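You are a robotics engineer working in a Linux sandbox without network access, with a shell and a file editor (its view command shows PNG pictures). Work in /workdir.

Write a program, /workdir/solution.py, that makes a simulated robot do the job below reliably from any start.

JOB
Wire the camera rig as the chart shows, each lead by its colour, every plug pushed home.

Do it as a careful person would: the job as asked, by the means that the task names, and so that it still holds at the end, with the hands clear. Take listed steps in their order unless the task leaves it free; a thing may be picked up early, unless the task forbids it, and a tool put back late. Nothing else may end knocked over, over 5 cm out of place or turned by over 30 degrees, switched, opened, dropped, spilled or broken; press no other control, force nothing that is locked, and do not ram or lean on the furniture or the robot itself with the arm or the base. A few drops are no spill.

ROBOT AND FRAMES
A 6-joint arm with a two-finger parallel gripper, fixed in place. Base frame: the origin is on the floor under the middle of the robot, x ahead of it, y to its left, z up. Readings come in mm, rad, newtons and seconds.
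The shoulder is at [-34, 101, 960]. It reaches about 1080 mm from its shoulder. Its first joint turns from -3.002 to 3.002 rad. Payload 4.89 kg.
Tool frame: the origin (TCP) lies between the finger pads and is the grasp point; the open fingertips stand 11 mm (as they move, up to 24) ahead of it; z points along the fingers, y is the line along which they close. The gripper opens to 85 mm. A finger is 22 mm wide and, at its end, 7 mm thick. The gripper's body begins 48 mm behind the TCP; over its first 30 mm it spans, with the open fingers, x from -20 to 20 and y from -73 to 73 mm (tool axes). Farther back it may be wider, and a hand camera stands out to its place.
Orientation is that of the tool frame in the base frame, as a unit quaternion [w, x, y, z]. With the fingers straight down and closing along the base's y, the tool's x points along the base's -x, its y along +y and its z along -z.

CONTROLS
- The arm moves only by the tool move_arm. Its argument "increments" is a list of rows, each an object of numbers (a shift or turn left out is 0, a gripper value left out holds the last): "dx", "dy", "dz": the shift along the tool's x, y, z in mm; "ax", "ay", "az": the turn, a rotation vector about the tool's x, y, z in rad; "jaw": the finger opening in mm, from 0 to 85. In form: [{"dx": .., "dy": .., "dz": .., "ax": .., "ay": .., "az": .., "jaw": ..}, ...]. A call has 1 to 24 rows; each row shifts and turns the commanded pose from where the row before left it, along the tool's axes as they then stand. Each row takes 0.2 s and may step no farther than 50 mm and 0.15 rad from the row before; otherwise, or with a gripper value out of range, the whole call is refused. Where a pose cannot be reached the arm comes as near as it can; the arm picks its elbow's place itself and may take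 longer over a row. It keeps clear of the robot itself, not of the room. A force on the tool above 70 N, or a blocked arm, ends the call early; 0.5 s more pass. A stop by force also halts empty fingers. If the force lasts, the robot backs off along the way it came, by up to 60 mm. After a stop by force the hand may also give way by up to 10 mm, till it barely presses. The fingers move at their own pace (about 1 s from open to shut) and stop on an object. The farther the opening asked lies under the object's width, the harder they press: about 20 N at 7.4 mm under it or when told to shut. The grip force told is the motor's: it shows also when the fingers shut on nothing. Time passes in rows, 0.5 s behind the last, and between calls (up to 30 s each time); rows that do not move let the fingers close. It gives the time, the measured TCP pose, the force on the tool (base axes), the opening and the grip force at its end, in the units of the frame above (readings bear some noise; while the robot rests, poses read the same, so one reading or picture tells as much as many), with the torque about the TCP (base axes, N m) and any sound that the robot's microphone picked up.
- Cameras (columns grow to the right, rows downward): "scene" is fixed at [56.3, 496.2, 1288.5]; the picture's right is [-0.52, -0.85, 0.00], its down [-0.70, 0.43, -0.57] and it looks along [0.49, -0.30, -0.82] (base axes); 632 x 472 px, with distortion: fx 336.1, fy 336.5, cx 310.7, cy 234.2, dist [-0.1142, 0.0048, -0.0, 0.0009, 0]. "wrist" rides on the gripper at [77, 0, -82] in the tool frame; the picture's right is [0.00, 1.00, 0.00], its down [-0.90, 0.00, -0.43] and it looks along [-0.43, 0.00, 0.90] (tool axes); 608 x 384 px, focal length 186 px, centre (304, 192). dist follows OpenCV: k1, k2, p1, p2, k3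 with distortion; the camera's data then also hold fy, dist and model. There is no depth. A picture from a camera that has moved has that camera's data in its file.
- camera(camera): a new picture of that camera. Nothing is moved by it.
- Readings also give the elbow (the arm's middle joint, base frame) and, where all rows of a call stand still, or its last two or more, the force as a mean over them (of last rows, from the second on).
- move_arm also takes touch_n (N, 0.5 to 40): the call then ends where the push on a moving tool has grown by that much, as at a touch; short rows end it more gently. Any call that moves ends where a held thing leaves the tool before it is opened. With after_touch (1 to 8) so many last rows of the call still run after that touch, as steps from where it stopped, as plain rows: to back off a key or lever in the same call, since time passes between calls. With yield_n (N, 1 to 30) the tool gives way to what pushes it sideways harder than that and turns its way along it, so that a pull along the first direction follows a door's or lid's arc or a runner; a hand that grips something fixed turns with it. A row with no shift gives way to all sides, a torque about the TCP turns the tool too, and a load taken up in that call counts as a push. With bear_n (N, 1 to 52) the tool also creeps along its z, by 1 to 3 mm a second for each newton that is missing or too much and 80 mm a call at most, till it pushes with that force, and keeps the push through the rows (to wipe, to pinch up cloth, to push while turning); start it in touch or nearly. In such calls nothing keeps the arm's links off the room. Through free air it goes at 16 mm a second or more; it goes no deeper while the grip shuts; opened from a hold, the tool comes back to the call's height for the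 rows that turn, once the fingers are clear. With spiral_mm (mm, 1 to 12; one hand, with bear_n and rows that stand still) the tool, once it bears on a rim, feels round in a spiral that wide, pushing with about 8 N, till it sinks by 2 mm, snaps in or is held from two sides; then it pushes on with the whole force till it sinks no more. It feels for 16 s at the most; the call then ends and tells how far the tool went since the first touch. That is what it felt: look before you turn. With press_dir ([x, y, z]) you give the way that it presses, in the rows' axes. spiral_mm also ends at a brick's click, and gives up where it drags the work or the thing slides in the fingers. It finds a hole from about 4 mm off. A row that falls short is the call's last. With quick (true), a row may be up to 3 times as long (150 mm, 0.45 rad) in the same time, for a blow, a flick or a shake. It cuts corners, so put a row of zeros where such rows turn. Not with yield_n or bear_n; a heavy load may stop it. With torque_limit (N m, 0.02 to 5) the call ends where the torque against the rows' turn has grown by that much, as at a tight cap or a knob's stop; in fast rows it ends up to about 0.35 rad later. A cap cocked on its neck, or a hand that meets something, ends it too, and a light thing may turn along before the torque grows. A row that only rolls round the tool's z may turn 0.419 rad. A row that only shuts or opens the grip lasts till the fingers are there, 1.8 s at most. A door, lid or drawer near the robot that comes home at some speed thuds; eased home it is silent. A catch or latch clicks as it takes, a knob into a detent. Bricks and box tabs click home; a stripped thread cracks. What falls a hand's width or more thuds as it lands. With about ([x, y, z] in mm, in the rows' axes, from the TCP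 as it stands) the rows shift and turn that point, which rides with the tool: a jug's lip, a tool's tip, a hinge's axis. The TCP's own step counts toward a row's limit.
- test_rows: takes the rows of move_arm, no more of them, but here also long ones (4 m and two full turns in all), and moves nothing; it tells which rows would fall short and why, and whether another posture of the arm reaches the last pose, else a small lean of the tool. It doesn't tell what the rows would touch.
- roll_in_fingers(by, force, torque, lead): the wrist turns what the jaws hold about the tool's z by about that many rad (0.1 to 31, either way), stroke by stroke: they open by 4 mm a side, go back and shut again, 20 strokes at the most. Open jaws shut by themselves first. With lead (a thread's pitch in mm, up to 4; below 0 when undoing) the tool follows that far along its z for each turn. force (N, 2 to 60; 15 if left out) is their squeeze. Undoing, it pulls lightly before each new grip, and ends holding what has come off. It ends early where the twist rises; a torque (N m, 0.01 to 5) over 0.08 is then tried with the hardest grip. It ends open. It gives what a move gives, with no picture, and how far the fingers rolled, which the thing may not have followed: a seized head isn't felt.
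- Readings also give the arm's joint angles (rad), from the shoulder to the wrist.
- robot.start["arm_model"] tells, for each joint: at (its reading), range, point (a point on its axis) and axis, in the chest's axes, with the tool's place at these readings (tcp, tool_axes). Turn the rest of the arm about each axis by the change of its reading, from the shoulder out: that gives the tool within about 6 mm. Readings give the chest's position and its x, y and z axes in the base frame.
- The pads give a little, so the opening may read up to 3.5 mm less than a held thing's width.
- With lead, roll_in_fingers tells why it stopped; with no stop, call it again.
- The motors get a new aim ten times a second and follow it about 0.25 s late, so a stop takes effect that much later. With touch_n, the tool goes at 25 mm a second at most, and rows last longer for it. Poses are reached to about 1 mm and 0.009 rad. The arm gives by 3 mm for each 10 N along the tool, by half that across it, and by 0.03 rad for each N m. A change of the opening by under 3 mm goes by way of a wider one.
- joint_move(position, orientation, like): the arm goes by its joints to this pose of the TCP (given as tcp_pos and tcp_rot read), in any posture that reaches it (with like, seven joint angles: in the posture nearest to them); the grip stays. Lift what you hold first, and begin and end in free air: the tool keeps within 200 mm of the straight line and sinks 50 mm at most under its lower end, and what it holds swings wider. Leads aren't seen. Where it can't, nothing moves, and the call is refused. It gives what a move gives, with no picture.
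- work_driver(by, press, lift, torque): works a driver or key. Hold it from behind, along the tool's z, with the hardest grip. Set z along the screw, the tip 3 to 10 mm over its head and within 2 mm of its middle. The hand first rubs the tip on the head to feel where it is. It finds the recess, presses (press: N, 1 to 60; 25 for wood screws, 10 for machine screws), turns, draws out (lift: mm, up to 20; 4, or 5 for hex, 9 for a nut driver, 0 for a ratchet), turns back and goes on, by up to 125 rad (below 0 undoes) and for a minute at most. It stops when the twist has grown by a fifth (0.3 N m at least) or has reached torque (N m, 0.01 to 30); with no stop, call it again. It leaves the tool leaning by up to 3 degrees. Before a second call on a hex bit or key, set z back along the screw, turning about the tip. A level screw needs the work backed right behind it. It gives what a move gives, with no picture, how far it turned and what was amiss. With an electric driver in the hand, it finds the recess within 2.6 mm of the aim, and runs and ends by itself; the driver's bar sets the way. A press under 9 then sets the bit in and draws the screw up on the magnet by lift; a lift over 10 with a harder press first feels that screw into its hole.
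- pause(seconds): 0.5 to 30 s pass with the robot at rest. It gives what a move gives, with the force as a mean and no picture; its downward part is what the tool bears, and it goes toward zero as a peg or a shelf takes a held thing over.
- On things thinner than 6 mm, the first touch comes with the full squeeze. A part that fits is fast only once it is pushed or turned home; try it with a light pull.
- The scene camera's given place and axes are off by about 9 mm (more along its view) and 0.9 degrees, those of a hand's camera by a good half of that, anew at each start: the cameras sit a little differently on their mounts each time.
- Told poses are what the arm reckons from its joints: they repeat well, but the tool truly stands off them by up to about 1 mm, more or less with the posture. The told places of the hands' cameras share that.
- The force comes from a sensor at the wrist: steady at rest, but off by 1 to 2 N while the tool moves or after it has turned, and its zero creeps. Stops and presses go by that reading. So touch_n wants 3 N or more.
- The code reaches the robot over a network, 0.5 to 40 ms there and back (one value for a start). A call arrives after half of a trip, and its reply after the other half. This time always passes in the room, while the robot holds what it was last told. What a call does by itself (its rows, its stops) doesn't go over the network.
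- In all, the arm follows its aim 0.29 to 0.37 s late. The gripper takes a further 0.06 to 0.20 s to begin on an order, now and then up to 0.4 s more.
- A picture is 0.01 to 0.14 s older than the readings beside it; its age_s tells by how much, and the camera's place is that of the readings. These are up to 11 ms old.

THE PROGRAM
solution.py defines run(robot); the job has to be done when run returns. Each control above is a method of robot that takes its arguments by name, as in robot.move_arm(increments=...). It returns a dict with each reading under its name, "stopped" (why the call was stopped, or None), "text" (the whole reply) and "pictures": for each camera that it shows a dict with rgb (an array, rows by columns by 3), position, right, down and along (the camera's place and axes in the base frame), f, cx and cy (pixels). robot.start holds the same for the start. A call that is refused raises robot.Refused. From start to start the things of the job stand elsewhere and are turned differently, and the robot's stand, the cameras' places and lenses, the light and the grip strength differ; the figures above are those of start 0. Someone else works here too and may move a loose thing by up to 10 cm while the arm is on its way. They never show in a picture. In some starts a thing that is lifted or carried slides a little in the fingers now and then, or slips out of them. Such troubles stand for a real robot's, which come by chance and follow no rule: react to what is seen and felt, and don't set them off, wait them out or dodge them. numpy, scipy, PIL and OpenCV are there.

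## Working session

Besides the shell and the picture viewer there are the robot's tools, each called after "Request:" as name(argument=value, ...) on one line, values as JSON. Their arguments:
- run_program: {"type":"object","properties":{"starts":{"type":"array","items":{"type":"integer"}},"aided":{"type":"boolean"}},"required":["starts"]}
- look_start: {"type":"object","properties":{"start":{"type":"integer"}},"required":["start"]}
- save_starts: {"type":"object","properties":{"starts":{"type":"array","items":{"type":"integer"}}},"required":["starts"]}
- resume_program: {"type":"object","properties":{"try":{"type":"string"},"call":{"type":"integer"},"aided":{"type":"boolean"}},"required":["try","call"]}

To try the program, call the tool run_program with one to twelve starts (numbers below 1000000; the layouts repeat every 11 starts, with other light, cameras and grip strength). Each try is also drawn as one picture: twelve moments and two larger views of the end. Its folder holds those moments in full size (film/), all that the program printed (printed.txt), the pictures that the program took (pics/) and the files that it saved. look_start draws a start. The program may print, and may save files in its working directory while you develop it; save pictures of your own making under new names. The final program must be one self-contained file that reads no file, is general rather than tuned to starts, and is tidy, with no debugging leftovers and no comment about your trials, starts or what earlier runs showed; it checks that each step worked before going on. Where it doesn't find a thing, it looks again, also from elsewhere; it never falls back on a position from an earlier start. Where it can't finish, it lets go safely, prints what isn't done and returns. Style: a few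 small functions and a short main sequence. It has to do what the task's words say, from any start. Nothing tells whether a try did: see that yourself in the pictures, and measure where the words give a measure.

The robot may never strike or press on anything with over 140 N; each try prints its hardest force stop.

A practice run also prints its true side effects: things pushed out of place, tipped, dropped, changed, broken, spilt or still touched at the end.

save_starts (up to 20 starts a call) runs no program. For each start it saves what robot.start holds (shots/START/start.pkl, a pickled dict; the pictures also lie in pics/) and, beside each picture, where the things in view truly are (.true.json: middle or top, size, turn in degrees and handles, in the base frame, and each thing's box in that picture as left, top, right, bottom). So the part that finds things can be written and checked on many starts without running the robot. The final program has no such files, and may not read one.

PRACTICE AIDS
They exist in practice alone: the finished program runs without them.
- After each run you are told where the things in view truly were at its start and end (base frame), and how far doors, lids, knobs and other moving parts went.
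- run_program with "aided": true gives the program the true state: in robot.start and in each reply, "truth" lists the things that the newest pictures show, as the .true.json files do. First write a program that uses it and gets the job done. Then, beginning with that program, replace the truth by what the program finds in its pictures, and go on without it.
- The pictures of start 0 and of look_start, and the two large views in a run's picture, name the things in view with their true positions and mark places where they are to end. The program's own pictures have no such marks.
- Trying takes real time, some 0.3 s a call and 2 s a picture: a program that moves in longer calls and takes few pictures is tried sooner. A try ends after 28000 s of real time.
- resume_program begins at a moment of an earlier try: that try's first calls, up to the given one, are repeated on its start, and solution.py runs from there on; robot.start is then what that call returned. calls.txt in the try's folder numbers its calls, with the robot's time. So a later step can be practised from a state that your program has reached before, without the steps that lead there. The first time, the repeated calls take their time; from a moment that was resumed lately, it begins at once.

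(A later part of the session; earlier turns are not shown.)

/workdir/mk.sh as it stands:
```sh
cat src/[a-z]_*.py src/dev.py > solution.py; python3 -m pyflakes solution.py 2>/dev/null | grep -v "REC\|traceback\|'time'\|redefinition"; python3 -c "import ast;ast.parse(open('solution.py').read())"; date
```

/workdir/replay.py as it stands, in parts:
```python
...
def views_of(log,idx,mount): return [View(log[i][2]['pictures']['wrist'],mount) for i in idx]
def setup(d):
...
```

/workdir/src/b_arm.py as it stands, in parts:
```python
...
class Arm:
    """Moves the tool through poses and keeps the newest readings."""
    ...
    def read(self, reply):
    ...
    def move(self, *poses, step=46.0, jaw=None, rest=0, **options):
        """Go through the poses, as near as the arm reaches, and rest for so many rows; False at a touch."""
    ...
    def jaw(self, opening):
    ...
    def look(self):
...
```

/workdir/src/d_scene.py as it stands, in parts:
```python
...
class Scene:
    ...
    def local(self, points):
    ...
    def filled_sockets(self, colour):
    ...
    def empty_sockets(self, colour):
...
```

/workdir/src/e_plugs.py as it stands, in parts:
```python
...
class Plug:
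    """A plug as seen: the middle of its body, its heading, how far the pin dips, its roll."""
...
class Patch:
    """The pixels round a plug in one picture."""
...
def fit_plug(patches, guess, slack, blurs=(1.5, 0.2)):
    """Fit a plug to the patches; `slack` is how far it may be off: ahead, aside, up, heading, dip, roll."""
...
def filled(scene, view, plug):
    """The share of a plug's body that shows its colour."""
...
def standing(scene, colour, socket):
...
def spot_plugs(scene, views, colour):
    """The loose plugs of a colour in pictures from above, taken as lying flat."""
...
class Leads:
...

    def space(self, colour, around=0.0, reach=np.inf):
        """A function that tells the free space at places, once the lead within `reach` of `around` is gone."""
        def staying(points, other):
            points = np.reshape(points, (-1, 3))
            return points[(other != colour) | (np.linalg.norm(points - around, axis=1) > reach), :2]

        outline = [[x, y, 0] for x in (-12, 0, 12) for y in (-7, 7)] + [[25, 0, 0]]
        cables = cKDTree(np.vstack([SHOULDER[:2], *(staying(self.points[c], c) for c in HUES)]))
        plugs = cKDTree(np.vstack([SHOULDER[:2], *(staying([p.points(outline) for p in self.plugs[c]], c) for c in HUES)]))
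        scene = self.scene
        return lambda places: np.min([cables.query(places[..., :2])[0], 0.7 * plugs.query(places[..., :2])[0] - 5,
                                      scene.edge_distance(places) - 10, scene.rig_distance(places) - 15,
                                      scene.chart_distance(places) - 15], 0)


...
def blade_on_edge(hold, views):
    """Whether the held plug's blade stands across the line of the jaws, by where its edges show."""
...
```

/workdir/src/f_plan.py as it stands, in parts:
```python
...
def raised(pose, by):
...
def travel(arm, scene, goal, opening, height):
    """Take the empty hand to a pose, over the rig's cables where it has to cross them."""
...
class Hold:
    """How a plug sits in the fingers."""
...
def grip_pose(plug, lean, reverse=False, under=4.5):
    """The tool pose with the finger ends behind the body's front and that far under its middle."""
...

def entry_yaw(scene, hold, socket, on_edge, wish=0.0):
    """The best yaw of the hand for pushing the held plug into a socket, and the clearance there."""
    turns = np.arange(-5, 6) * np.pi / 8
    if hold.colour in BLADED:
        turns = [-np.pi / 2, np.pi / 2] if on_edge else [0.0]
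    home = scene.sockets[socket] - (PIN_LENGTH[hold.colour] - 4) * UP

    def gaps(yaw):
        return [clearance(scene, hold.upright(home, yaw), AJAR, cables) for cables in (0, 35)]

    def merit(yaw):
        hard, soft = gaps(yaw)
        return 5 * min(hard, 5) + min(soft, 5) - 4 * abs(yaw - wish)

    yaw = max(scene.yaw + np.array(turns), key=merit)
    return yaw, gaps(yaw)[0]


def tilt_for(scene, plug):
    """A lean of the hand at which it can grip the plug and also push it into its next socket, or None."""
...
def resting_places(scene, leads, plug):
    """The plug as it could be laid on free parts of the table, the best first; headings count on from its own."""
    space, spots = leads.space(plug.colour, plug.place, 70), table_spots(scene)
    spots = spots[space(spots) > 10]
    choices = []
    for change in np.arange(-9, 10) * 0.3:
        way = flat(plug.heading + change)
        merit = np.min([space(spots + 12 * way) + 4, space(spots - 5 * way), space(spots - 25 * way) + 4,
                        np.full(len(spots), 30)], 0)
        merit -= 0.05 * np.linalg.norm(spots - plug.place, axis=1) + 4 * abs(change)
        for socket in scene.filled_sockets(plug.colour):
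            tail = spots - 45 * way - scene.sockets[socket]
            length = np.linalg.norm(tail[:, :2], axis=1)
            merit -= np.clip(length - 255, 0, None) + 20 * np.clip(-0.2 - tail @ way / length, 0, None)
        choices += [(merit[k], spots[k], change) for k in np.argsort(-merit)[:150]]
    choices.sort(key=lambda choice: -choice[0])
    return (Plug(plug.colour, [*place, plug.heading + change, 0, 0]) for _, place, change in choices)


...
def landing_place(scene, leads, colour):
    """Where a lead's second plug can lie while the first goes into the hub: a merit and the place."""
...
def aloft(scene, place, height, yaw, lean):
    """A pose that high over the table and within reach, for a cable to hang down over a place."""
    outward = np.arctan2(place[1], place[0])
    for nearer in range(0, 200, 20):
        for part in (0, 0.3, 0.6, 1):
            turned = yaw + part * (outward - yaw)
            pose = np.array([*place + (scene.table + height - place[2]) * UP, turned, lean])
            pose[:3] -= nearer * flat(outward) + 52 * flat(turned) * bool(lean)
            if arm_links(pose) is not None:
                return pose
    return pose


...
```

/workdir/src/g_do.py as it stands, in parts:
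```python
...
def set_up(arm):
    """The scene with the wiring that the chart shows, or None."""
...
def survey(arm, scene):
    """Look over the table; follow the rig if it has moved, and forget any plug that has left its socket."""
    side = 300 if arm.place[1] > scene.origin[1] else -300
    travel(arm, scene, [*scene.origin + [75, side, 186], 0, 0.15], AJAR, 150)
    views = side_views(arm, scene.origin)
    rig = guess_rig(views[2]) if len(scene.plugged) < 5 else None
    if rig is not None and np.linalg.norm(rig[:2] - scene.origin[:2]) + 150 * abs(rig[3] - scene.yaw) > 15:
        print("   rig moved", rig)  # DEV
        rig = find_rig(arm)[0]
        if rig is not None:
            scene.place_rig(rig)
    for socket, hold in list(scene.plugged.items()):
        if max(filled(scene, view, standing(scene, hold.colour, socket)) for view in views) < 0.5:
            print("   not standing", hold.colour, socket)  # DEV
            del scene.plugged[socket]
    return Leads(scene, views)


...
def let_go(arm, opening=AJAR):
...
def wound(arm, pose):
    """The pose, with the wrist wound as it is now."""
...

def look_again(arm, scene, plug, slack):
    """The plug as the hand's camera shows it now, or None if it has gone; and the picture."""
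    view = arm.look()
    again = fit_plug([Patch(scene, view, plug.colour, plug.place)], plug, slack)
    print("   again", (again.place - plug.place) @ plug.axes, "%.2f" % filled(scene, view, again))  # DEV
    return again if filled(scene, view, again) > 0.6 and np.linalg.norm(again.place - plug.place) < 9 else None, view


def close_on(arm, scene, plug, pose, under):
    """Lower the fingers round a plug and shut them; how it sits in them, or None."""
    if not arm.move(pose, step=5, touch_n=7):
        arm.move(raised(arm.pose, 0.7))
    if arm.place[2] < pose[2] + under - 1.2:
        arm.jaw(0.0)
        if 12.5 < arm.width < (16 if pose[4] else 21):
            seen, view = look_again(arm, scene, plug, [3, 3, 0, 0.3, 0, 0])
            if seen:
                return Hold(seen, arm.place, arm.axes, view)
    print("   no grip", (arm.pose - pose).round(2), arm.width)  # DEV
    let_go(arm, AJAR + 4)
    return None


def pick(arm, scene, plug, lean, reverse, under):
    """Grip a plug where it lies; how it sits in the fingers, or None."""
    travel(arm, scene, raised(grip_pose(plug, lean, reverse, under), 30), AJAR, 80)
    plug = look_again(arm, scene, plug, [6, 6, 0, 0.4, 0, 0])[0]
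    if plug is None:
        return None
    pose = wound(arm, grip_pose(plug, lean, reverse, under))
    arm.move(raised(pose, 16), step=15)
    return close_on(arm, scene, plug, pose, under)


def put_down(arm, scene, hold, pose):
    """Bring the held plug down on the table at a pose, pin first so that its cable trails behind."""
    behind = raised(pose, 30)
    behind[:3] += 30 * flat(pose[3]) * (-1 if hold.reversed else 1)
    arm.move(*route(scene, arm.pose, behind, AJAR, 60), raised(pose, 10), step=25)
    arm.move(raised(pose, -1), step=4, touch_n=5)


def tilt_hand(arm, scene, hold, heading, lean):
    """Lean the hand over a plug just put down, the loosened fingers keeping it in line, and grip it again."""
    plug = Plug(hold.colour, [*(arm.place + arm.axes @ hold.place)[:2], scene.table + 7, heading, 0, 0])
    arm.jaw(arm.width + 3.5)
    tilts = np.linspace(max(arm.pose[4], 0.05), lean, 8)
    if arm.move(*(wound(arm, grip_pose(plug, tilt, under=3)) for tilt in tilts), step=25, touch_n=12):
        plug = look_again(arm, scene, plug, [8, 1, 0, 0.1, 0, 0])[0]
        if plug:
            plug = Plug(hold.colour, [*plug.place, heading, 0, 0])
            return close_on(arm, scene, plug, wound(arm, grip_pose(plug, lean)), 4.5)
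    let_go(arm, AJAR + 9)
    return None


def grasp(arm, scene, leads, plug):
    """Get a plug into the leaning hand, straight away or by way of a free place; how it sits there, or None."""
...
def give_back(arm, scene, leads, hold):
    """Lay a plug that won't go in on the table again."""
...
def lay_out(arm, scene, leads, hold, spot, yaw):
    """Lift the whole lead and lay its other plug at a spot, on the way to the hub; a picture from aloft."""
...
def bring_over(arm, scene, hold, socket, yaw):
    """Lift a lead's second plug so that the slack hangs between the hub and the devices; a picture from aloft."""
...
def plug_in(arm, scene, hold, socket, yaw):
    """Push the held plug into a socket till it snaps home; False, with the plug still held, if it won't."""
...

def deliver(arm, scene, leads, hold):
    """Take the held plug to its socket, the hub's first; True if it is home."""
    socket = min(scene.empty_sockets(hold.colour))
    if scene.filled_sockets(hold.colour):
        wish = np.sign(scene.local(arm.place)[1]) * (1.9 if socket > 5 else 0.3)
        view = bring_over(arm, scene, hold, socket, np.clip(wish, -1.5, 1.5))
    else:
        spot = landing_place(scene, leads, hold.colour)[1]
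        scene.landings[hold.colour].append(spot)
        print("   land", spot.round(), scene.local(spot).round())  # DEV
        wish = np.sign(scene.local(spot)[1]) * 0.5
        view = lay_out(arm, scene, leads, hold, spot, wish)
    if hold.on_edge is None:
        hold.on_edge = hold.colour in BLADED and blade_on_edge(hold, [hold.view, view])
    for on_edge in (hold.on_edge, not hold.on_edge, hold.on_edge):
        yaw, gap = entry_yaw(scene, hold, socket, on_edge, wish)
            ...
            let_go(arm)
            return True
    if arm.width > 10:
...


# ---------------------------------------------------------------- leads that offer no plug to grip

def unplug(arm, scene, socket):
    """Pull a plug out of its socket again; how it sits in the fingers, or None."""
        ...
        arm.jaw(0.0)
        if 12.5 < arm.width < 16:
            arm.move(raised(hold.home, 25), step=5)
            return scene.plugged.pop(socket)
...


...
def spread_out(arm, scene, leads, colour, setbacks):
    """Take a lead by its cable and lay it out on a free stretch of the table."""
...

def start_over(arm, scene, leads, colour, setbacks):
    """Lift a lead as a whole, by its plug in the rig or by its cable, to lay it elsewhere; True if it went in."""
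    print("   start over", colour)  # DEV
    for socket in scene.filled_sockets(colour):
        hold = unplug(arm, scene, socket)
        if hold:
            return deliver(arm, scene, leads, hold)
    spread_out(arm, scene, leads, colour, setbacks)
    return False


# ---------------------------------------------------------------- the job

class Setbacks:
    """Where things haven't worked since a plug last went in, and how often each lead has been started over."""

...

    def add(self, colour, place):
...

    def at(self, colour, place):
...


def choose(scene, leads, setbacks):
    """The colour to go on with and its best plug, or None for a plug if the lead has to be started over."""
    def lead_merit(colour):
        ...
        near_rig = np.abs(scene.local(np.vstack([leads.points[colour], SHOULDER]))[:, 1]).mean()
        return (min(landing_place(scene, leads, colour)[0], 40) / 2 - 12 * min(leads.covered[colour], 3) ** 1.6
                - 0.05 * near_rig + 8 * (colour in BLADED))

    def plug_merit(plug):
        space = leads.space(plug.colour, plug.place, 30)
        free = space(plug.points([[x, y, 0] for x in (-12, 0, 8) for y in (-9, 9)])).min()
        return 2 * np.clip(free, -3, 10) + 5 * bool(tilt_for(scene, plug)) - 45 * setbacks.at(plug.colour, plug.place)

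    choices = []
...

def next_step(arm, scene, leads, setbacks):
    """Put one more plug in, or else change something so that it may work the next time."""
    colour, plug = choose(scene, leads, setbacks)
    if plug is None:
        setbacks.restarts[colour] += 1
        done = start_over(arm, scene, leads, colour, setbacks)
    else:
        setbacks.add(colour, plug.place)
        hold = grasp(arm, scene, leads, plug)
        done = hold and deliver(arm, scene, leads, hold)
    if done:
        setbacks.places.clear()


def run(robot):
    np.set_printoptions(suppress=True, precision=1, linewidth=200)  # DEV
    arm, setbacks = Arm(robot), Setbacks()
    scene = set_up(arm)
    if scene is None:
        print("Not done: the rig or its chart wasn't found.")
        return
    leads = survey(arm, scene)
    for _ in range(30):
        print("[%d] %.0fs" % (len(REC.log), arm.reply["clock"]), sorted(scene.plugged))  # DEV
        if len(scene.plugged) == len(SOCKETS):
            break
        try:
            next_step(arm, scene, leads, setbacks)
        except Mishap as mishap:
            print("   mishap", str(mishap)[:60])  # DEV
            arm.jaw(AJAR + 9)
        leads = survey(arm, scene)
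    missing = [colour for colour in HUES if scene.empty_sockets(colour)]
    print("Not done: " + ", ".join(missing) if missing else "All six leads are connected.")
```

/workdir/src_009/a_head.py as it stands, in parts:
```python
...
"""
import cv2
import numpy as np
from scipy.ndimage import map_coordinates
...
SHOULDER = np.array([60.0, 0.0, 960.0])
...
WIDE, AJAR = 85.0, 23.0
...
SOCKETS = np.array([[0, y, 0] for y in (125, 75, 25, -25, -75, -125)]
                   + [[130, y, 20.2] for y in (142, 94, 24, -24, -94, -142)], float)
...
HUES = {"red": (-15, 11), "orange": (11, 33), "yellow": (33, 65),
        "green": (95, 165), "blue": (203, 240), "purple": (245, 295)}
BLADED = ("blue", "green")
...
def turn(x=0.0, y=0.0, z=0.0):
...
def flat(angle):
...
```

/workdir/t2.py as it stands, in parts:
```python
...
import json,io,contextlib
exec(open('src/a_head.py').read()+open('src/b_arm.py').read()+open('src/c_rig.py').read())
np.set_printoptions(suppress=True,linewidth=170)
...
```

```bash
cd /workdir; cp -r src src_012; python3 - <<'E'
import re
def sub(f,a,b):
    s=open('src/'+f).read(); assert s.count(a)==1,(f,a,s.count(a)); open('src/'+f,'w').write(s.replace(a,b))
# aloft
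sub('f_plan.py','''    for nearer in range(0, 200, 20):
        for part in (0, 0.3, 0.6, 1):''','''    for nearer in (*sorted(range(-100, 200, 20), key=abs), 0):
        for part in (0, 0.3, 0.6, 1):''')
# entry yaw
sub('f_plan.py','''def entry_yaw(scene, hold, socket, on_edge, wish=0.0):''','''def entry_yaw(scene, hold, socket, on_edge, wish=0.0, twist=0.0):''')
sub('f_plan.py','''        turns = [-np.pi / 2, np.pi / 2] if on_edge else [0.0]
''','''        turns = twist + np.array([-np.pi / 2, np.pi / 2] if on_edge else [0.0])
''')
sub('f_plan.py','scene.yaw + np.array(turns)','scene.yaw + turns')
# space
sub('e_plugs.py','''    def space(self, colour, around=0.0, reach=np.inf):
        """A function that tells the free space at places, once the lead within `reach` of `around` is gone."""
        def staying(points, other):
            points = np.reshape(points, (-1, 3))
            return points[(other != colour) | (np.linalg.norm(points - around, axis=1) > reach), :2]

        outline = [[x, y, 0] for x in (-12, 0, 12) for y in (-7, 7)] + [[25, 0, 0]]
        cables = cKDTree(np.vstack([SHOULDER[:2], *(staying(self.points[c], c) for c in HUES)]))
        plugs = cKDTree(np.vstack([SHOULDER[:2], *(staying([p.points(outline) for p in self.plugs[c]], c) for c in HUES)]))
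''','''    def space(self, colour, plug=None):
        """A function that tells the free space at places, once that lead, or only that plug of it, is gone."""
        def staying(points, other):
            points = np.reshape(points, (-1, 3))
            if other == colour and plug:
                x, y, _ = ((points - plug.place) @ turn(z=plug.heading)).T
                return points[(np.abs(x + 25) > 55) | (np.abs(y) > 13 + np.clip(-0.3 * (x + 20), 0, None)), :2]
            return points[:0 if other == colour else None, :2]

        outline = [[x, y, 0] for x in (-12, 0, 12) for y in (-7, 7)] + [[25, 0, 0]]
        cables = cKDTree(np.vstack([SHOULDER[:2], *(staying(self.points[c], c) for c in HUES)]))
        plugs = cKDTree(np.vstack([SHOULDER[:2], *(staying([p.points(outline) for p in self.plugs[c]], c) for c in HUES)]))
''')
sub('f_plan.py','leads.space(plug.colour, plug.place, 70)','leads.space(plug.colour, plug)')
sub('g_do.py','''        space = leads.space(plug.colour, plug.place, 30)
        free = space(plug.points([[x, y, 0] for x in (-12, 0, 8) for y in (-9, 9)])).min()
        return 2 * np.clip(free, -3, 10) + 5 * bool(tilt_for(scene, plug)) - 45 * setbacks.at(plug.colour, plug.place)
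''','''        free = leads.space(plug.colour, plug)(plug.points([[x, y, 0] for x in (-12, 0, 8) for y in (-9, 9)])).min()
        doubtful = sum(filled(scene, view, plug) > 0.6 for view in leads.views) < 2
        return (2 * np.clip(free, -3, 10) + 5 * bool(tilt_for(scene, plug))
                - 45 * setbacks.at(plug.colour, plug.place) - 30 * doubtful)
''')
sub('g_do.py','''        return (min(landing_place(scene, leads, colour)[0], 40) / 2 - 12 * min(leads.covered[colour], 3) ** 1.6
                - 0.05 * near_rig + 8 * (colour in BLADED))
''','''        low, high = sorted(SOCKETS[list(scene.wiring[colour]), 1])
        slots_under = sum(low < SOCKETS[k, 1] < high for other in BLADED for k in scene.empty_sockets(other) if k > 5)
        return (min(landing_place(scene, leads, colour)[0], 40) / 2 - 12 * min(leads.covered[colour], 3) ** 1.6
                - 0.05 * near_rig + 8 * (colour in BLADED) - 25 * slots_under)
''')
# standing
sub('g_do.py','''        if max(filled(scene, view, standing(scene, hold.colour, socket)) for view in views) < 0.5:
''','''        hidden = sum(filled(scene, views[2], standing(scene, colour, socket)) for colour in HUES) > 0.4
        if not hidden and max(filled(scene, view, standing(scene, hold.colour, socket)) for view in views) < 0.5:
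''')
s=open('src/g_do.py').read()
a=s.index('def look_again'); b=s.index('def put_down')
s=s[:a]+'''def look_again(arm, scene, plug, slack):
    """The plug as the hand's camera shows it now, or None if it has gone; and the picture."""
    view = arm.look()
    patches = [Patch(scene, view, plug.colour, plug.place, 38)]
    guesses = [Plug(plug.colour, [*plug.points([ahead, 0, 0]), *plug.state[3:]]) for ahead in (0, -13, 10)]
    again = min((fit_plug(patches, guess, slack) for guess in guesses), key=lambda p: p.misfit)
    shift = (again.place - plug.place) @ plug.axes
    print("   again", shift, "%.2f" % filled(scene, view, again))  # DEV
    return again if filled(scene, view, again) > 0.6 and np.all(np.abs(shift[:2]) < [24, 9]) else None, view


def close_on(arm, scene, plug, lean, reverse, under):
    """Lower the fingers round a plug and shut them, anew if it has slid along; how it sits in them, or None."""
    for _ in range(3):
        pose = wound(arm, grip_pose(plug, lean, reverse, under))
        if not arm.move(pose, step=5, touch_n=7):
            arm.move(raised(arm.pose, 0.7))
        if arm.place[2] > pose[2] + under - 1.2:
            break
        arm.jaw(0.0)
        if not 12.5 < arm.width < 21:
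            break
        height, roll = max(plug.place[2], scene.table + arm.width / 2), np.pi / 4 if arm.width > 17 else plug.roll
        gripped = Plug(plug.colour, [*plug.place[:2], height, plug.heading, plug.dip, roll])
        seen, view = look_again(arm, scene, gripped, [3, 3, 0, 0.3, 0, 0])
        if seen is None:
            break
        if (-3.5 if lean else -7) < (seen.place - plug.place) @ plug.axes[:, 0] < 7:
            return Hold(seen, arm.place, arm.axes, view)
        arm.jaw(arm.width + 3.5)
        plug = Plug(plug.colour, [*seen.place[:2], *plug.state[2:]])
    print("   no grip", (arm.pose - pose).round(2), arm.width)  # DEV
    let_go(arm, AJAR + 4)
    return None


def pick(arm, scene, plug, lean, reverse, under):
    """Grip a plug where it lies; how it sits in the fingers, or None."""
    travel(arm, scene, raised(grip_pose(plug, lean, reverse, under), 30), AJAR, 80)
    plug = look_again(arm, scene, plug, [6, 6, 0, 0.4, 0, 0])[0]
    if plug is None:
        return None
    arm.move(raised(wound(arm, grip_pose(plug, lean, reverse, under)), 16), step=15)
    return close_on(arm, scene, plug, lean, reverse, under)


'''+s[b:]
open('src/g_do.py','w').write(s)
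sub('g_do.py','''        plug = look_again(arm, scene, plug, [8, 1, 0, 0.1, 0, 0])[0]
        if plug:
            plug = Plug(hold.colour, [*plug.place, heading, 0, 0])
            return close_on(arm, scene, plug, wound(arm, grip_pose(plug, lean)), 4.5)
''','''        seen = look_again(arm, scene, plug, [8, 1, 0, 0.1, 0, 0])[0]
        if seen and (seen.place - plug.place) @ flat(heading) < 8:
            return close_on(arm, scene, Plug(hold.colour, [*seen.place, heading, 0, 0]), lean, False, 4.5)
''')
s=open('src/g_do.py').read()
a=s.index('def deliver'); b=s.index('# ---------------------------------------------------------------- leads that offer')
s=s[:a]+'''def connect(arm, scene, leads, hold):
    """Take the held plug to its socket, the hub's first, push it home and let go; or else keep hold of it."""
    socket = min(scene.empty_sockets(hold.colour))
    if scene.filled_sockets(hold.colour):
        wish = np.sign(scene.local(arm.place)[1]) * (1.9 if socket > 5 else 0.3)
        view = bring_over(arm, scene, hold, socket, np.clip(wish, -1.5, 1.5))
    else:
        spot = landing_place(scene, leads, hold.colour)[1]
        scene.landings[hold.colour].append(spot)
        print("   land", spot.round(), scene.local(spot).round())  # DEV
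        wish = np.sign(scene.local(spot)[1]) * 0.5
        view = lay_out(arm, scene, leads, hold, spot, wish)
    if hold.on_edge is None:
        hold.on_edge = hold.colour in BLADED and blade_on_edge(hold, [hold.view, view])
    for on_edge in (hold.on_edge, not hold.on_edge, hold.on_edge):
        yaw, gap = entry_yaw(scene, hold, socket, on_edge, wish, np.pi / 4 * (arm.width > 17))
        if arm.width > 10 and gap > -4 and plug_in(arm, scene, hold, socket, yaw):
            scene.plugged[socket], hold.home, hold.on_edge = hold, arm.pose, on_edge
            return let_go(arm, max(AJAR, arm.width + 6))


def deliver(arm, scene, leads, hold):
    """Connect the held plug; whatever stays in the fingers is laid back on the table."""
    try:
        connect(arm, scene, leads, hold)
    finally:
        if 1.5 < arm.width < 21:
            give_back(arm, scene, leads, hold)


'''+s[b:]
a=s.index('def start_over'); 
s=s[:a]+'''def start_over(arm, scene, leads, colour, setbacks):
    """Lift a lead as a whole, by its plug in the rig or by its cable, to lay it elsewhere."""
    print("   start over", colour)  # DEV
    setbacks.restarts[colour] += 1
    for socket in scene.filled_sockets(colour):
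        hold = unplug(arm, scene, socket)
        if hold:
            return deliver(arm, scene, leads, hold)
    return spread_out(arm, scene, leads, colour, setbacks)


'''+s[s.index('# ---------------------------------------------------------------- the job'):]
a=s.index('def next_step')
s=s[:a]+'''def next_step(arm, scene, leads, setbacks):
    """Put one more plug in, or else change something so that it may work the next time."""
    colour, plug = choose(scene, leads, setbacks)
    if plug is None:
        start_over(arm, scene, leads, colour, setbacks)
    else:
        setbacks.add(colour, plug.place)
        hold = grasp(arm, scene, leads, plug)
        if hold:
            deliver(arm, scene, leads, hold)


def draw_back(arm):
    """After a mishap, open the fingers and raise the hand as far as it goes freely."""
    arm.jaw(AJAR + 9)
    with suppress(Mishap):
        arm.move(raised(arm.pose, 60), step=15, touch_n=15)


def run(robot):
    np.set_printoptions(suppress=True, precision=1, linewidth=200)  # DEV
    arm, scene, setbacks = Arm(robot), None, Setbacks()
    for step in range(70):
        try:
            scene = scene or set_up(arm)
            if scene:
                leads = survey(arm, scene)
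                print("[%d] %.0fs" % (len(REC.log), arm.reply["clock"]), sorted(scene.plugged))  # DEV
                if len(scene.plugged) == len(SOCKETS):
                    print("All six leads are connected.")
                    return
                next_step(arm, scene, leads, setbacks)
            elif step > 1:
                break
        except (Mishap, robot.Refused) as mishap:
            print("   mishap", str(mishap)[:60])  # DEV
            draw_back(arm)
    missing = filter(scene.empty_sockets, HUES) if scene else ["the rig or its chart wasn't found"]
    print("Not done: " + ", ".join(missing))
'''
s=s.replace("Where things haven't worked since a plug last went in, and","Where things have been tried already, and")
s=s.replace("if 12.5 < arm.width < 16:\n            arm.move(raised(hold.home, 25)","if 12.5 < arm.width < 21:\n            arm.move(raised(hold.home, 25)")
open('src/g_do.py','w').write(s)
sub('a_head.py','import cv2\n','from contextlib import suppress\n\nimport cv2\n')
E
sh mk.sh; cat lib.py; cat > t16.py <<'E'
from replay import *
import io,contextlib
for d in sys.argv[1:]:
    log,P,steps,mount,scene=setup(d)
    t=open(f'runs/{d}/log.txt').read()
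    pl=[eval(m) for m in re.findall(r'^\[\d+\] \d+s (\[.*\])',t,re.M)]
    col={k:c for c,ks in scene.wiring.items() for k in ks}
    st=[];em=[]
    for s,p in zip(steps,pl):
        v=views_of(log,[i for i in P if i<s][-5:],mount)
        scene.plugged={k:1 for k in p}
        for k in range(12):
            own=max(filled(scene,w,standing(scene,col[k],k)) for w in v); any_=sum(filled(scene,v[2],standing(scene,c,k)) for c in HUES)
            (st if k in p else em).append((round(own,2),round(any_,2),s,k))
        truth=[t for i in range(s-10,s) for t in log[i][2].get('truth') or [] if 'plug' in t['name']]
        for c in HUES:
            if scene.empty_sockets(c):
                for g in spot_plugs(scene,v,c):
                    n=sum(filled(scene,w,g)>.6 for w in v)
                    ok=any(t['name']==c+' plug' and np.linalg.norm(np.array(t['centre'])-g.place)<15 for t in truth)
                    if (n<2)==ok and c!='red' or (c=='red' and n<2): print(d,s,g,n,ok)
    print(d,'standing',sorted(st)[:6]); print(' empty judged present',[e for e in em if e[0]>=.5 or e[1]>.4][:12],len(em))
E
python3 t16.py 012_start0 012_start7 & python3 t16.py 012_start1 012_start4; wait
```

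```text
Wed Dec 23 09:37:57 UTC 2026
import glob
from rec import *
for f in sorted(glob.glob('src/[a-z]_*.py')): exec(compile(open(f).read(),f,'exec'))
np.set_printoptions(suppress=True,linewidth=170,precision=2)
def draw(view,plugs,tag='',k=1,box=None):
    im=cv2.resize(np.clip(view.rgb[...,::-1],0,255).astype(np.uint8),None,fx=k,fy=k,interpolation=cv2.INTER_CUBIC)
    P=lambda u:((u+.5)*k*8-4).astype(np.int32)
    for p in plugs:
        u=view.pixels(p.points(BODY_CORNERS)); h=cv2.convexHull(P(u))
        cv2.polylines(im,[h],True,(255,255,255),1,cv2.LINE_AA,3)
        cv2.polylines(im,[P(view.pixels(p.points([[13,0,0],[13+PIN_LENGTH[p.colour],0,0]])))],False,(255,255,0),1,cv2.LINE_AA,3)
    if box is not None:
        u,v=(view.pixels(box[0])*k).astype(int); r=box[1]*k
        im=cv2.copyMakeBorder(im,r,r,r,r,0)[max(v,0):max(v,0)+2*r,max(u,0):max(u,0)+2*r].copy()
        if im.size==0: im=np.zeros((8,8,3),np.uint8)
    cv2.putText(im,str(tag),(3,14),0,.5,(0,255,255))
    return im
012_start1 36 purple [ 511.8  542.1  747.1 -153.7    0.     0. ] m0.607 1 True
012_start1 70 green [ 682.   383.6  747.1 -170.6    0.     0. ] m0.230 1 True
012_start1 70 purple [ 511.8  541.9  747.1 -153.9    0.     0. ] m0.579 1 True
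012_start1 110 purple [ 511.6  542.1  747.1 -153.6    0.     0. ] m0.567 1 True
012_start1 145 purple [ 511.6  541.9  747.1 -153.6    0.     0. ] m0.592 1 True
012_start1 177 purple [ 511.5  542.2  747.1 -154.1    0.     0. ] m0.517 1 True
012_start1 210 purple [ 511.5  542.1  747.1 -153.7    0.     0. ] m0.564 1 True
012_start1 250 purple [ 511.7  541.9  747.1 -154.1    0.     0. ] m0.538 1 True
012_start1 283 purple [ 511.8  541.8  747.1 -153.6    0.     0. ] m0.537 1 True
012_start1 324 purple [ 511.6  541.9  747.1 -153.8    0.     0. ] m0.632 1 True
012_start1 384 purple [ 511.3  542.1  747.1 -153.6    0.     0. ] m0.623 1 True
012_start1 426 purple [ 511.5  541.9  747.1 -153.5    0.     0. ] m0.581 1 True
012_start1 458 purple [ 511.5  542.   747.1 -153.8    0.     0. ] m0.531 1 True
012_start1 473 purple [ 511.6  541.9  747.1 -154.     0.     0. ] m0.606 1 True
012_start1 502 purple [ 511.6  542.1  747.1 -153.8    0.     0. ] m0.566 1 True
012_start1 532 purple [ 511.4  542.2  747.1 -153.7    0.     0. ] m0.566 1 True
012_start1 547 purple [ 511.5  542.3  747.1 -153.9    0.     0. ] m0.503 1 True
012_start1 564 purple [ 511.3  542.1  747.1 -154.     0.     0. ] m0.497 1 True
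012_start1 591 purple [ 511.5  542.4  747.1 -154.2    0.     0. ] m0.577 1 True
012_start1 631 purple [ 511.3  542.3  747.1 -153.8    0.     0. ] m0.494 1 True
012_start1 standing [(np.float64(0.8), np.float64(0.8), 705, 10), (np.float64(1.0), np.float64(0.67), 458, 10), (np.float64(1.0), np.float64(0.67), 473, 10), (np.float64(1.0), np.float64(0.93), 532, 10), (np.float64(1.0), np.float64(0.93), 564, 10), (np.float64(1.0), np.float64(1.0), 70, 0)]
 empty judged present [] 107
012_start4 standing [(np.float64(0.53), np.float64(1.0), 511, 11), (np.float64(0.73), np.float64(0.93), 470, 11), (np.float64(0.8), np.float64(0.93), 651, 11), (np.float64(0.8), np.float64(1.0), 448, 11), (np.float64(0.8), np.float64(1.0), 551, 11), (np.float64(0.8), np.float64(1.0), 574, 11)]
 empty judged present [(np.float64(0.0), np.float64(0.6), 131, 8), (np.float64(0.0), np.float64(0.6), 158, 8), (np.float64(0.0), np.float64(0.6), 198, 8), (np.float64(0.0), np.float64(0.6), 230, 8), (np.float64(0.0), np.float64(0.6), 252, 8), (np.float64(0.0), np.float64(0.6), 285, 8), (np.float64(0.0), np.float64(0.53), 313, 8), (np.float64(0.0), np.float64(0.6), 353, 8), (np.float64(0.0), np.float64(0.47), 375, 8), (np.float64(0.0), np.float64(0.6), 416, 8), (np.float64(0.0), np.float64(0.6), 448, 8), (np.float64(0.0), np.float64(0.6), 470, 8)] 131
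012_start0 176 orange [ 560.4  517.2  746.7 -156.8    0.     0. ] m0.592 1 True
012_start0 standing [(np.float64(1.0), np.float64(0.47), 388, 9), (np.float64(1.0), np.float64(0.53), 466, 9), (np.float64(1.0), np.float64(0.53), 507, 9), (np.float64(1.0), np.float64(0.6), 434, 9), (np.float64(1.0), np.float64(0.6), 547, 9), (np.float64(1.0), np.float64(0.6), 584, 9)]
 empty judged present [(np.float64(0.0), np.float64(0.47), 253, 11), (np.float64(0.0), np.float64(0.53), 280, 11)] 117
012_start7 36 purple [ 557.1  660.1  746.8 -159.8    0.     0. ] m0.763 1 True
012_start7 36 purple [ 571.3  622.8  746.8 -159.9    0.     0. ] m0.512 1 True
012_start7 68 purple [ 557.3  660.   746.8 -159.5    0.     0. ] m0.814 1 True
012_start7 68 purple [ 571.6  622.8  746.8 -160.2    0.     0. ] m0.488 1 True
012_start7 109 purple [ 557.1  659.6  746.8 -159.2    0.     0. ] m0.792 1 True
012_start7 109 purple [ 571.5  622.4  746.8 -159.8    0.     0. ] m0.456 1 True
012_start7 136 purple [ 557.2  659.9  746.8 -159.7    0.     0. ] m0.714 1 True
012_start7 136 purple [ 571.3  622.4  746.8 -159.4    0.     0. ] m0.500 1 True
012_start7 159 purple [ 557.4  660.1  746.8 -159.8    0.     0. ] m0.848 1 True
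012_start7 159 purple [ 571.8  622.9  746.8 -159.9    0.     0. ] m0.504 1 True
012_start7 177 purple [ 557.4  659.9  746.8 -159.3    0.     0. ] m0.768 1 True
012_start7 177 purple [ 571.7  622.7  746.8 -160.2    0.     0. ] m0.493 1 True
012_start7 209 blue [ 687.6    5.5  746.8 -121.7    0.     0. ] m1.178 2 False
012_start7 209 blue [ 668.3  -28.9  746.8 -118.3    0.     0. ] m0.624 2 False
012_start7 209 purple [ 557.4  660.1  746.8 -159.4    0.     0. ] m0.911 1 True
012_start7 209 purple [ 571.5  622.9  746.8 -159.8    0.     0. ] m0.483 1 True
012_start7 241 blue [ 668.5  -28.2  746.8 -118.2    0.     0. ] m0.606 2 False
012_start7 241 purple [ 557.6  660.2  746.8 -159.6    0.     0. ] m0.796 1 True
012_start7 241 purple [ 571.8  622.8  746.8 -159.6    0.     0. ] m0.511 1 True
012_start7 264 blue [ 688.4    7.   746.8 -120.7    0.     0. ] m1.214 2 False
012_start7 264 blue [ 668.4  -29.1  746.8 -118.1    0.     0. ] m0.625 2 False
012_start7 264 purple [ 557.4  660.   746.8 -159.5    0.     0. ] m0.838 1 True
012_start7 264 purple [ 571.5  622.8  746.8 -160.1    0.     0. ] m0.534 1 True
012_start7 287 blue [ 685.9    2.9  746.8 -121.6    0.     0. ] m1.179 2 False
012_start7 287 blue [ 669.   -27.6  746.8 -117.9    0.     0. ] m0.619 3 False
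012_start7 287 purple [ 557.4  659.9  746.8 -159.9    0.     0. ] m0.791 1 True
012_start7 287 purple [ 571.5  622.6  746.8 -160.     0.     0. ] m0.490 1 True
012_start7 320 purple [ 557.6  660.2  746.8 -159.9    0.     0. ] m0.879 1 True
012_start7 320 purple [ 571.3  623.7  746.8 -163.4    0.     0. ] m0.567 1 True
012_start7 352 purple [ 557.4  660.2  746.8 -159.9    0.     0. ] m0.936 1 True
012_start7 352 purple [ 571.1  624.   746.8 -163.9    0.     0. ] m0.539 1 True
012_start7 376 purple [ 557.2  660.1  746.8 -160.2    0.     0. ] m0.857 1 True
012_start7 376 purple [ 571.   623.9  746.8 -163.8    0.     0. ] m0.586 1 True
012_start7 393 purple [ 557.5  660.1  746.8 -160.1    0.     0. ] m0.975 1 True
012_start7 393 purple [ 571.4  623.7  746.8 -163.8    0.     0. ] m0.591 1 True
012_start7 426 purple [568.3 655.8 746.8 160.    0.    0. ] m1.197 1 True
012_start7 426 purple [570.9 621.1 746.8 156.7   0.    0. ] m1.166 1 True
012_start7 613 green [728.8 524.7 746.8   6.6   0.    0. ] m0.914 3 False
012_start7 standing [(np.float64(0.6), np.float64(0.53), 832, 9), (np.float64(0.6), np.float64(0.8), 806, 9), (np.float64(0.6), np.float64(0.8), 869, 9), (np.float64(0.6), np.float64(0.93), 320, 9), (np.float64(0.6), np.float64(1.0), 352, 9), (np.float64(0.6), np.float64(1.0), 376, 9)]
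 empty judged present [(np.float64(0.0), np.float64(0.47), 109, 9), (np.float64(0.0), np.float64(0.53), 136, 9), (np.float64(0.0), np.float64(0.53), 159, 9), (np.float64(0.0), np.float64(0.53), 177, 9), (np.float64(0.0), np.float64(0.47), 209, 9), (np.float64(0.0), np.float64(0.47), 661, 10), (np.float64(0.0), np.float64(0.47), 683, 10), (np.float64(0.0), np.float64(0.53), 708, 10), (np.float64(0.33), np.float64(0.67), 790, 8), (np.float64(0.4), np.float64(0.67), 806, 8)] 162
```

```bash
cd /workdir; sed -i 's/- 30 \* doubtful/- 20 * doubtful/' src/g_do.py; sh mk.sh; df -h . | tail -1; du -sh runs
```

```text
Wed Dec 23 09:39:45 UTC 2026
/dev/vda        252G  5.4G   76G   7% /
3.8G	runs
```

Request:
run_program(starts=[13,14,16,17,19,20,21], aided=true)

```text
start 13: the program ran to its end; ended at 1370 s after 781 calls; force stops 1, the hardest at 70 N; side effects: none; picture: runs/014_start13/film.png
truly, at the start (base frame, mm): blue lead middle [834.0, -260.0, 743.0]; blue plug middle [715.0, -285.0, 747.0], turned 10.0 degrees; blue plug middle [713.0, -245.0, 747.0], turned -50.0 degrees; green lead middle [742.0, 310.0, 743.0]; green plug middle [623.0, 286.0, 747.0], turned 101.0 degrees; green plug middle [621.0, 326.0, 747.0], turned 174.0 degrees; yellow lead middle [696.0, -427.0, 743.0]; yellow plug middle [576.0, -395.0, 747.0], turned -44.0 degrees; yellow plug middle [592.0, -358.0, 747.0], turned -55.0 degrees; purple lead middle [698.0, 427.0, 743.0]; purple plug middle [580.0, 466.0, 747.0], turned -46.0 degrees; purple plug middle [599.0, 502.0, 747.0], turned 170.0 degrees; orange lead middle [777.0, 452.0, 745.0]; orange plug middle [691.0, 362.0, 747.0], turned 34.0 degrees; orange plug middle [666.0, 395.0, 747.0], turned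 38.0 degrees; red lead middle [851.0, -183.0, 743.0]
truly, at the end (base frame, mm): blue lead middle [746.0, 172.0, 833.0]; blue plug middle [625.0, 196.0, 798.0], turned -92.0 degrees; blue plug middle [755.0, 203.0, 818.0], turned -95.0 degrees; green lead middle [692.0, 64.0, 828.0]; green plug middle [738.0, -33.0, 818.0], turned -96.0 degrees; green plug middle [621.0, 146.0, 798.0], turned -96.0 degrees; yellow lead middle [722.0, 90.0, 861.0]; yellow plug middle [617.0, 96.0, 796.0], turned -4.0 degrees; yellow plug middle [752.0, 155.0, 816.0], turned 62.0 degrees; purple lead middle [708.0, 38.0, 864.0]; purple plug middle [747.0, 85.0, 816.0], turned -119.0 degrees; purple plug middle [613.0, 46.0, 796.0], turned -25.0 degrees; orange lead middle [720.0, 7.0, 841.0]; orange plug middle [609.0, -4.0, 796.0], turned -25.0 degrees; orange plug middle [734.0, -80.0, 816.0], turned -163.0 degrees; red lead middle [701.0, -16.0, 832.0]
All six leads are connected.

start 14: the program ran to its end; ended at 891 s after 481 calls; force stops 0; side effects: none; picture: runs/014_start14/film.png
truly, at the start (base frame, mm): blue lead middle [737.0, -197.0, 743.0]; blue plug middle [631.0, -257.0, 747.0], turned 70.0 degrees; blue plug middle [618.0, -220.0, 747.0], turned -71.0 degrees; green lead middle [700.0, 292.0, 743.0]; green plug middle [605.0, 217.0, 747.0], turned -93.0 degrees; green plug middle [602.0, 257.0, 747.0], turned -154.0 degrees; yellow lead middle [764.0, -341.0, 743.0]; yellow plug middle [644.0, -374.0, 747.0], turned -14.0 degrees; yellow plug middle [640.0, -334.0, 747.0], turned -25.0 degrees; purple lead middle [875.0, 438.0, 743.0]; purple plug middle [762.0, 488.0, 747.0], turned -53.0 degrees; purple plug middle [784.0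, 522.0, 747.0], turned -64.0 degrees; orange lead middle [795.0, 311.0, 743.0]; orange plug middle [675.0, 339.0, 747.0], turned -22.0 degrees; orange plug middle [691.0, 376.0, 747.0], turned -19.0 degrees; red lead middle [730.0, -128.0, 743.0]
truly, at the end (base frame, mm): blue lead middle [780.0, 168.0, 803.0]; blue plug middle [828.0, 219.0, 818.0], turned 91.0 degrees; blue plug middle [698.0, 202.0, 798.0], turned -92.0 degrees; green lead middle [806.0, 73.0, 836.0]; green plug middle [829.0, -17.0, 818.0], turned 90.0 degrees; green plug middle [698.0, 151.0, 798.0], turned -89.0 degrees; yellow lead middle [760.0, 175.0, 808.0]; yellow plug middle [699.0, 102.0, 796.0], turned 1.0 degrees; yellow plug middle [829.0, 170.0, 816.0], turned 22.0 degrees; purple lead middle [792.0, 39.0, 811.0]; purple plug middle [699.0, 52.0, 796.0], turned -24.0 degrees; purple plug middle [829.0, 101.0, 816.0], turned 66.0 degrees; orange lead middle [811.0, -62.0, 829.0]; orange plug middle [829.0, -65.0, 816.0], turned -114.0 degrees; orange plug middle [699.0, 2.0, 796.0], turned -1.0 degrees; red lead middle [811.0, -47.0, 821.0]
All six leads are connected.

start 16: the program ran to its end; ended at 1559 s after 772 calls; force stops 0; side effects: none; picture: runs/014_start16/film.png
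truly, at the start (base frame, mm): blue lead middle [809.0, -195.0, 743.0]; blue plug middle [688.0, -185.0, 747.0], turned -30.0 degrees; blue plug middle [698.0, -146.0, 747.0], turned -67.0 degrees; green lead middle [821.0, 408.0, 743.0]; green plug middle [699.0, 388.0, 747.0], turned 172.0 degrees; green plug middle [703.0, 429.0, 747.0], turned 3.0 degrees; yellow lead middle [669.0, -239.0, 743.0]; yellow plug middle [562.0, -294.0, 747.0], turned -5.0 degrees; yellow plug middle [545.0, -258.0, 747.0], turned -140.0 degrees; purple lead middle [633.0, 403.0, 743.0]; purple plug middle [509.0, 414.0, 747.0], turned 174.0 degrees; purple plug middle [520.0, 452.0, 747.0], turned -26.0 degrees; orange lead middle [705.0, 558.0, 743.0]; orange plug middle [611.0, 477.0, 747.0], turned 11.0 degrees; orange plug middle [590.0, 511.0, 747.0], turned 0.0 degrees; red lead middle [695.0, -57.0, 743.0]
truly, at the end (base frame, mm): blue lead middle [628.0, 246.0, 807.0]; blue plug middle [676.0, 303.0, 818.0], turned 96.0 degrees; blue plug middle [548.0, 276.0, 798.0], turned -88.0 degrees; green lead middle [667.0, 158.0, 835.0]; green plug middle [694.0, 66.0, 820.0], turned -84.0 degrees; green plug middle [552.0, 225.0, 798.0], turned 92.0 degrees; yellow lead middle [674.0, 215.0, 828.0]; yellow plug middle [680.0, 255.0, 816.0], turned -64.0 degrees; yellow plug middle [555.0, 176.0, 796.0], turned 8.0 degrees; purple lead middle [658.0, 113.0, 819.0]; purple plug middle [685.0, 185.0, 816.0], turned -23.0 degrees; purple plug middle [559.0, 126.0, 796.0], turned -15.0 degrees; orange lead middle [670.0, 74.0, 838.0]; orange plug middle [698.0, 20.0, 816.0], turned 95.0 degrees; orange plug middle [563.0, 77.0, 796.0], turned 92.0 degrees; red lead middle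 [643.0, 64.0, 819.0]
All six leads are connected.

start 17: the program ran to its end; ended at 1170 s after 638 calls; force stops 0; side effects: none; picture: runs/014_start17/film.png
truly, at the start (base frame, mm): blue lead middle [727.0, -155.0, 743.0]; blue plug middle [626.0, -222.0, 747.0], turned 43.0 degrees; blue plug middle [609.0, -186.0, 747.0], turned -154.0 degrees; green lead middle [593.0, 409.0, 743.0]; green plug middle [485.0, 353.0, 747.0], turned 120.0 degrees; green plug middle [473.0, 391.0, 747.0], turned -180.0 degrees; yellow lead middle [689.0, -281.0, 743.0]; yellow plug middle [585.0, -349.0, 747.0], turned 4.0 degrees; yellow plug middle [569.0, -313.0, 747.0], turned -7.0 degrees; purple lead middle [734.0, 501.0, 743.0]; purple plug middle [613.0, 473.0, 747.0], turned -45.0 degrees; purple plug middle [611.0, 514.0, 747.0], turned 4.0 degrees; orange lead middle [586.0, 502.0, 743.0]; orange plug middle [480.0, 438.0, 747.0], turned -161.0 degrees; orange plug middle [465.0, 475.0, 747.0], turned -60.0 degrees; red lead middle [589.0, -162.0, 744.0]
truly, at the end (base frame, mm): blue lead middle [619.0, 239.0, 833.0]; blue plug middle [646.0, 269.0, 818.0], turned 93.0 degrees; blue plug middle [518.0, 243.0, 798.0], turned -86.0 degrees; green lead middle [634.0, 137.0, 826.0]; green plug middle [521.0, 193.0, 798.0], turned 92.0 degrees; green plug middle [662.0, 33.0, 818.0], turned -85.0 degrees; yellow lead middle [641.0, 172.0, 823.0]; yellow plug middle [649.0, 221.0, 816.0], turned -64.0 degrees; yellow plug middle [524.0, 143.0, 796.0], turned 68.0 degrees; purple lead middle [642.0, 110.0, 839.0]; purple plug middle [654.0, 151.0, 816.0], turned -109.0 degrees; purple plug middle [527.0, 93.0, 796.0], turned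 70.0 degrees; orange lead middle [631.0, 11.0, 835.0]; orange plug middle [664.0, -15.0, 816.0], turned 116.0 degrees; orange plug middle [530.0, 43.0, 796.0], turned 94.0 degrees; red lead middle [631.0, 35.0, 853.0]
All six leads are connected.

start 19: the program ran to its end; ended at 1846 s after 991 calls; force stops 0; side effects: none; picture: runs/014_start19/film.png
truly, at the start (base frame, mm): blue lead middle [834.0, -294.0, 744.0]; blue plug middle [712.0, -288.0, 747.0], turned -11.0 degrees; blue plug middle [722.0, -251.0, 747.0], turned -87.0 degrees; green lead middle [863.0, 371.0, 744.0]; green plug middle [775.0, 284.0, 747.0], turned 153.0 degrees; green plug middle [755.0, 319.0, 747.0], turned 140.0 degrees; yellow lead middle [751.0, -337.0, 743.0]; yellow plug middle [644.0, -396.0, 747.0], turned 40.0 degrees; yellow plug middle [628.0, -360.0, 747.0], turned -147.0 degrees; purple lead middle [838.0, 429.0, 743.0]; purple plug middle [721.0, 469.0, 747.0], turned -82.0 degrees; purple plug middle [739.0, 505.0, 747.0], turned -135.0 degrees; orange lead middle [739.0, 341.0, 744.0]; orange plug middle [618.0, 328.0, 747.0], turned 27.0 degrees; orange plug middle [620.0, 369.0, 747.0], turned 58.0 degrees; red lead middle [786.0, -170.0, 743.0]
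truly, at the end (base frame, mm): blue lead middle [770.0, 215.0, 801.0]; blue plug middle [679.0, 174.0, 798.0], turned 85.0 degrees; blue plug middle [810.0, 186.0, 818.0], turned -91.0 degrees; green lead middle [722.0, 17.0, 819.0]; green plug middle [800.0, -50.0, 818.0], turned 87.0 degrees; green plug middle [677.0, 125.0, 798.0], turned -92.0 degrees; yellow lead middle [782.0, 142.0, 838.0]; yellow plug middle [808.0, 137.0, 816.0], turned 39.0 degrees; yellow plug middle [675.0, 75.0, 796.0], turned -18.0 degrees; purple lead middle [729.0, 26.0, 824.0]; purple plug middle [805.0, 68.0, 816.0], turned -69.0 degrees; purple plug middle [673.0, 25.0, 796.0], turned 86.0 degrees; orange lead middle [783.0, -56.0, 829.0]; orange plug middle [671.0, -25.0, 796.0], turned -22.0 degrees; orange plug middle [797.0, -98.0, 816.0], turned -155.0 degrees; red lead middle [760.0, -29.0, 819.0]
All six leads are connected.

start 20: the program ran to its end; ended at 922 s after 502 calls; force stops 0; side effects: none; picture: runs/014_start20/film.png
truly, at the start (base frame, mm): blue lead middle [673.0, -245.0, 743.0]; blue plug middle [559.0, -267.0, 747.0], turned -82.0 degrees; blue plug middle [550.0, -228.0, 747.0], turned 177.0 degrees; green lead middle [768.0, 304.0, 743.0]; green plug middle [649.0, 277.0, 747.0], turned 72.0 degrees; green plug middle [647.0, 317.0, 747.0], turned 14.0 degrees; yellow lead middle [869.0, -331.0, 743.0]; yellow plug middle [755.0, -379.0, 747.0], turned -7.0 degrees; yellow plug middle [745.0, -340.0, 747.0], turned -17.0 degrees; purple lead middle [752.0, 578.0, 743.0]; purple plug middle [658.0, 497.0, 747.0], turned -12.0 degrees; purple plug middle [637.0, 531.0, 747.0], turned -28.0 degrees; orange lead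 middle [673.0, 358.0, 743.0]; orange plug middle [550.0, 343.0, 747.0], turned -22.0 degrees; orange plug middle [551.0, 383.0, 747.0], turned -33.0 degrees; red lead middle [852.0, -203.0, 743.0]
truly, at the end (base frame, mm): blue lead middle [688.0, 224.0, 805.0]; blue plug middle [748.0, 207.0, 818.0], turned -93.0 degrees; blue plug middle [617.0, 197.0, 798.0], turned -92.0 degrees; green lead middle [721.0, 79.0, 821.0]; green plug middle [736.0, -29.0, 818.0], turned 88.0 degrees; green plug middle [615.0, 147.0, 798.0], turned 85.0 degrees; yellow lead middle [736.0, 111.0, 820.0]; yellow plug middle [746.0, 160.0, 816.0], turned -72.0 degrees; yellow plug middle [613.0, 97.0, 796.0], turned 19.0 degrees; purple lead middle [721.0, 38.0, 861.0]; purple plug middle [742.0, 90.0, 816.0], turned -25.0 degrees; purple plug middle [610.0, 47.0, 796.0], turned -4.0 degrees; orange lead middle [725.0, -52.0, 830.0]; orange plug middle [735.0, -75.0, 818.0], turned -64.0 degrees; orange plug middle [608.0, -3.0, 796.0], turned 22.0 degrees; red lead middle [704.0, -8.0, 831.0]
All six leads are connected.

start 21: the program ran to its end; ended at 1000 s after 568 calls; force stops 0; side effects: none; picture: runs/014_start21/film.png
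truly, at the start (base frame, mm): blue lead middle [879.0, -330.0, 743.0]; blue plug middle [768.0, -280.0, 747.0], turned -26.0 degrees; blue plug middle [790.0, -246.0, 747.0], turned -87.0 degrees; green lead middle [907.0, 294.0, 743.0]; green plug middle [784.0, 282.0, 747.0], turned 163.0 degrees; green plug middle [792.0, 321.0, 747.0], turned 108.0 degrees; yellow lead middle [826.0, -443.0, 743.0]; yellow plug middle [708.0, -406.0, 747.0], turned -47.0 degrees; yellow plug middle [725.0, -370.0, 747.0], turned -57.0 degrees; purple lead middle [829.0, 443.0, 743.0]; purple plug middle [705.0, 445.0, 747.0], turned -30.0 degrees; purple plug middle [712.0, 484.0, 747.0], turned -41.0 degrees; orange lead middle [805.0, 344.0, 743.0]; orange plug middle [680.0, 331.0, 747.0], turned -132.0 degrees; orange plug middle [697.0, 368.0, 747.0], turned 1.0 degrees; red lead middle [769.0, -189.0, 743.0]
truly, at the end (base frame, mm): blue lead middle [818.0, 145.0, 808.0]; blue plug middle [724.0, 191.0, 798.0], turned -92.0 degrees; blue plug middle [854.0, 201.0, 818.0], turned -93.0 degrees; green lead middle [827.0, 81.0, 832.0]; green plug middle [721.0, 141.0, 798.0], turned 85.0 degrees; green plug middle [841.0, -35.0, 818.0], turned 88.0 degrees; yellow lead middle [843.0, 101.0, 829.0]; yellow plug middle [852.0, 153.0, 816.0], turned -72.0 degrees; yellow plug middle [718.0, 92.0, 796.0], turned -3.0 degrees; purple lead middle [822.0, 99.0, 825.0]; purple plug middle [715.0, 42.0, 796.0], turned -2.0 degrees; purple plug middle [847.0, 83.0, 816.0], turned 23.0 degrees; orange lead middle [806.0, 11.0, 839.0]; orange plug middle [838.0, -82.0, 816.0], turned 110.0 degrees; orange plug middle [712.0, -8.0, 796.0], turned 18.0 degrees; red lead middle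 [814.0, -11.0, 844.0]
All six leads are connected.
```

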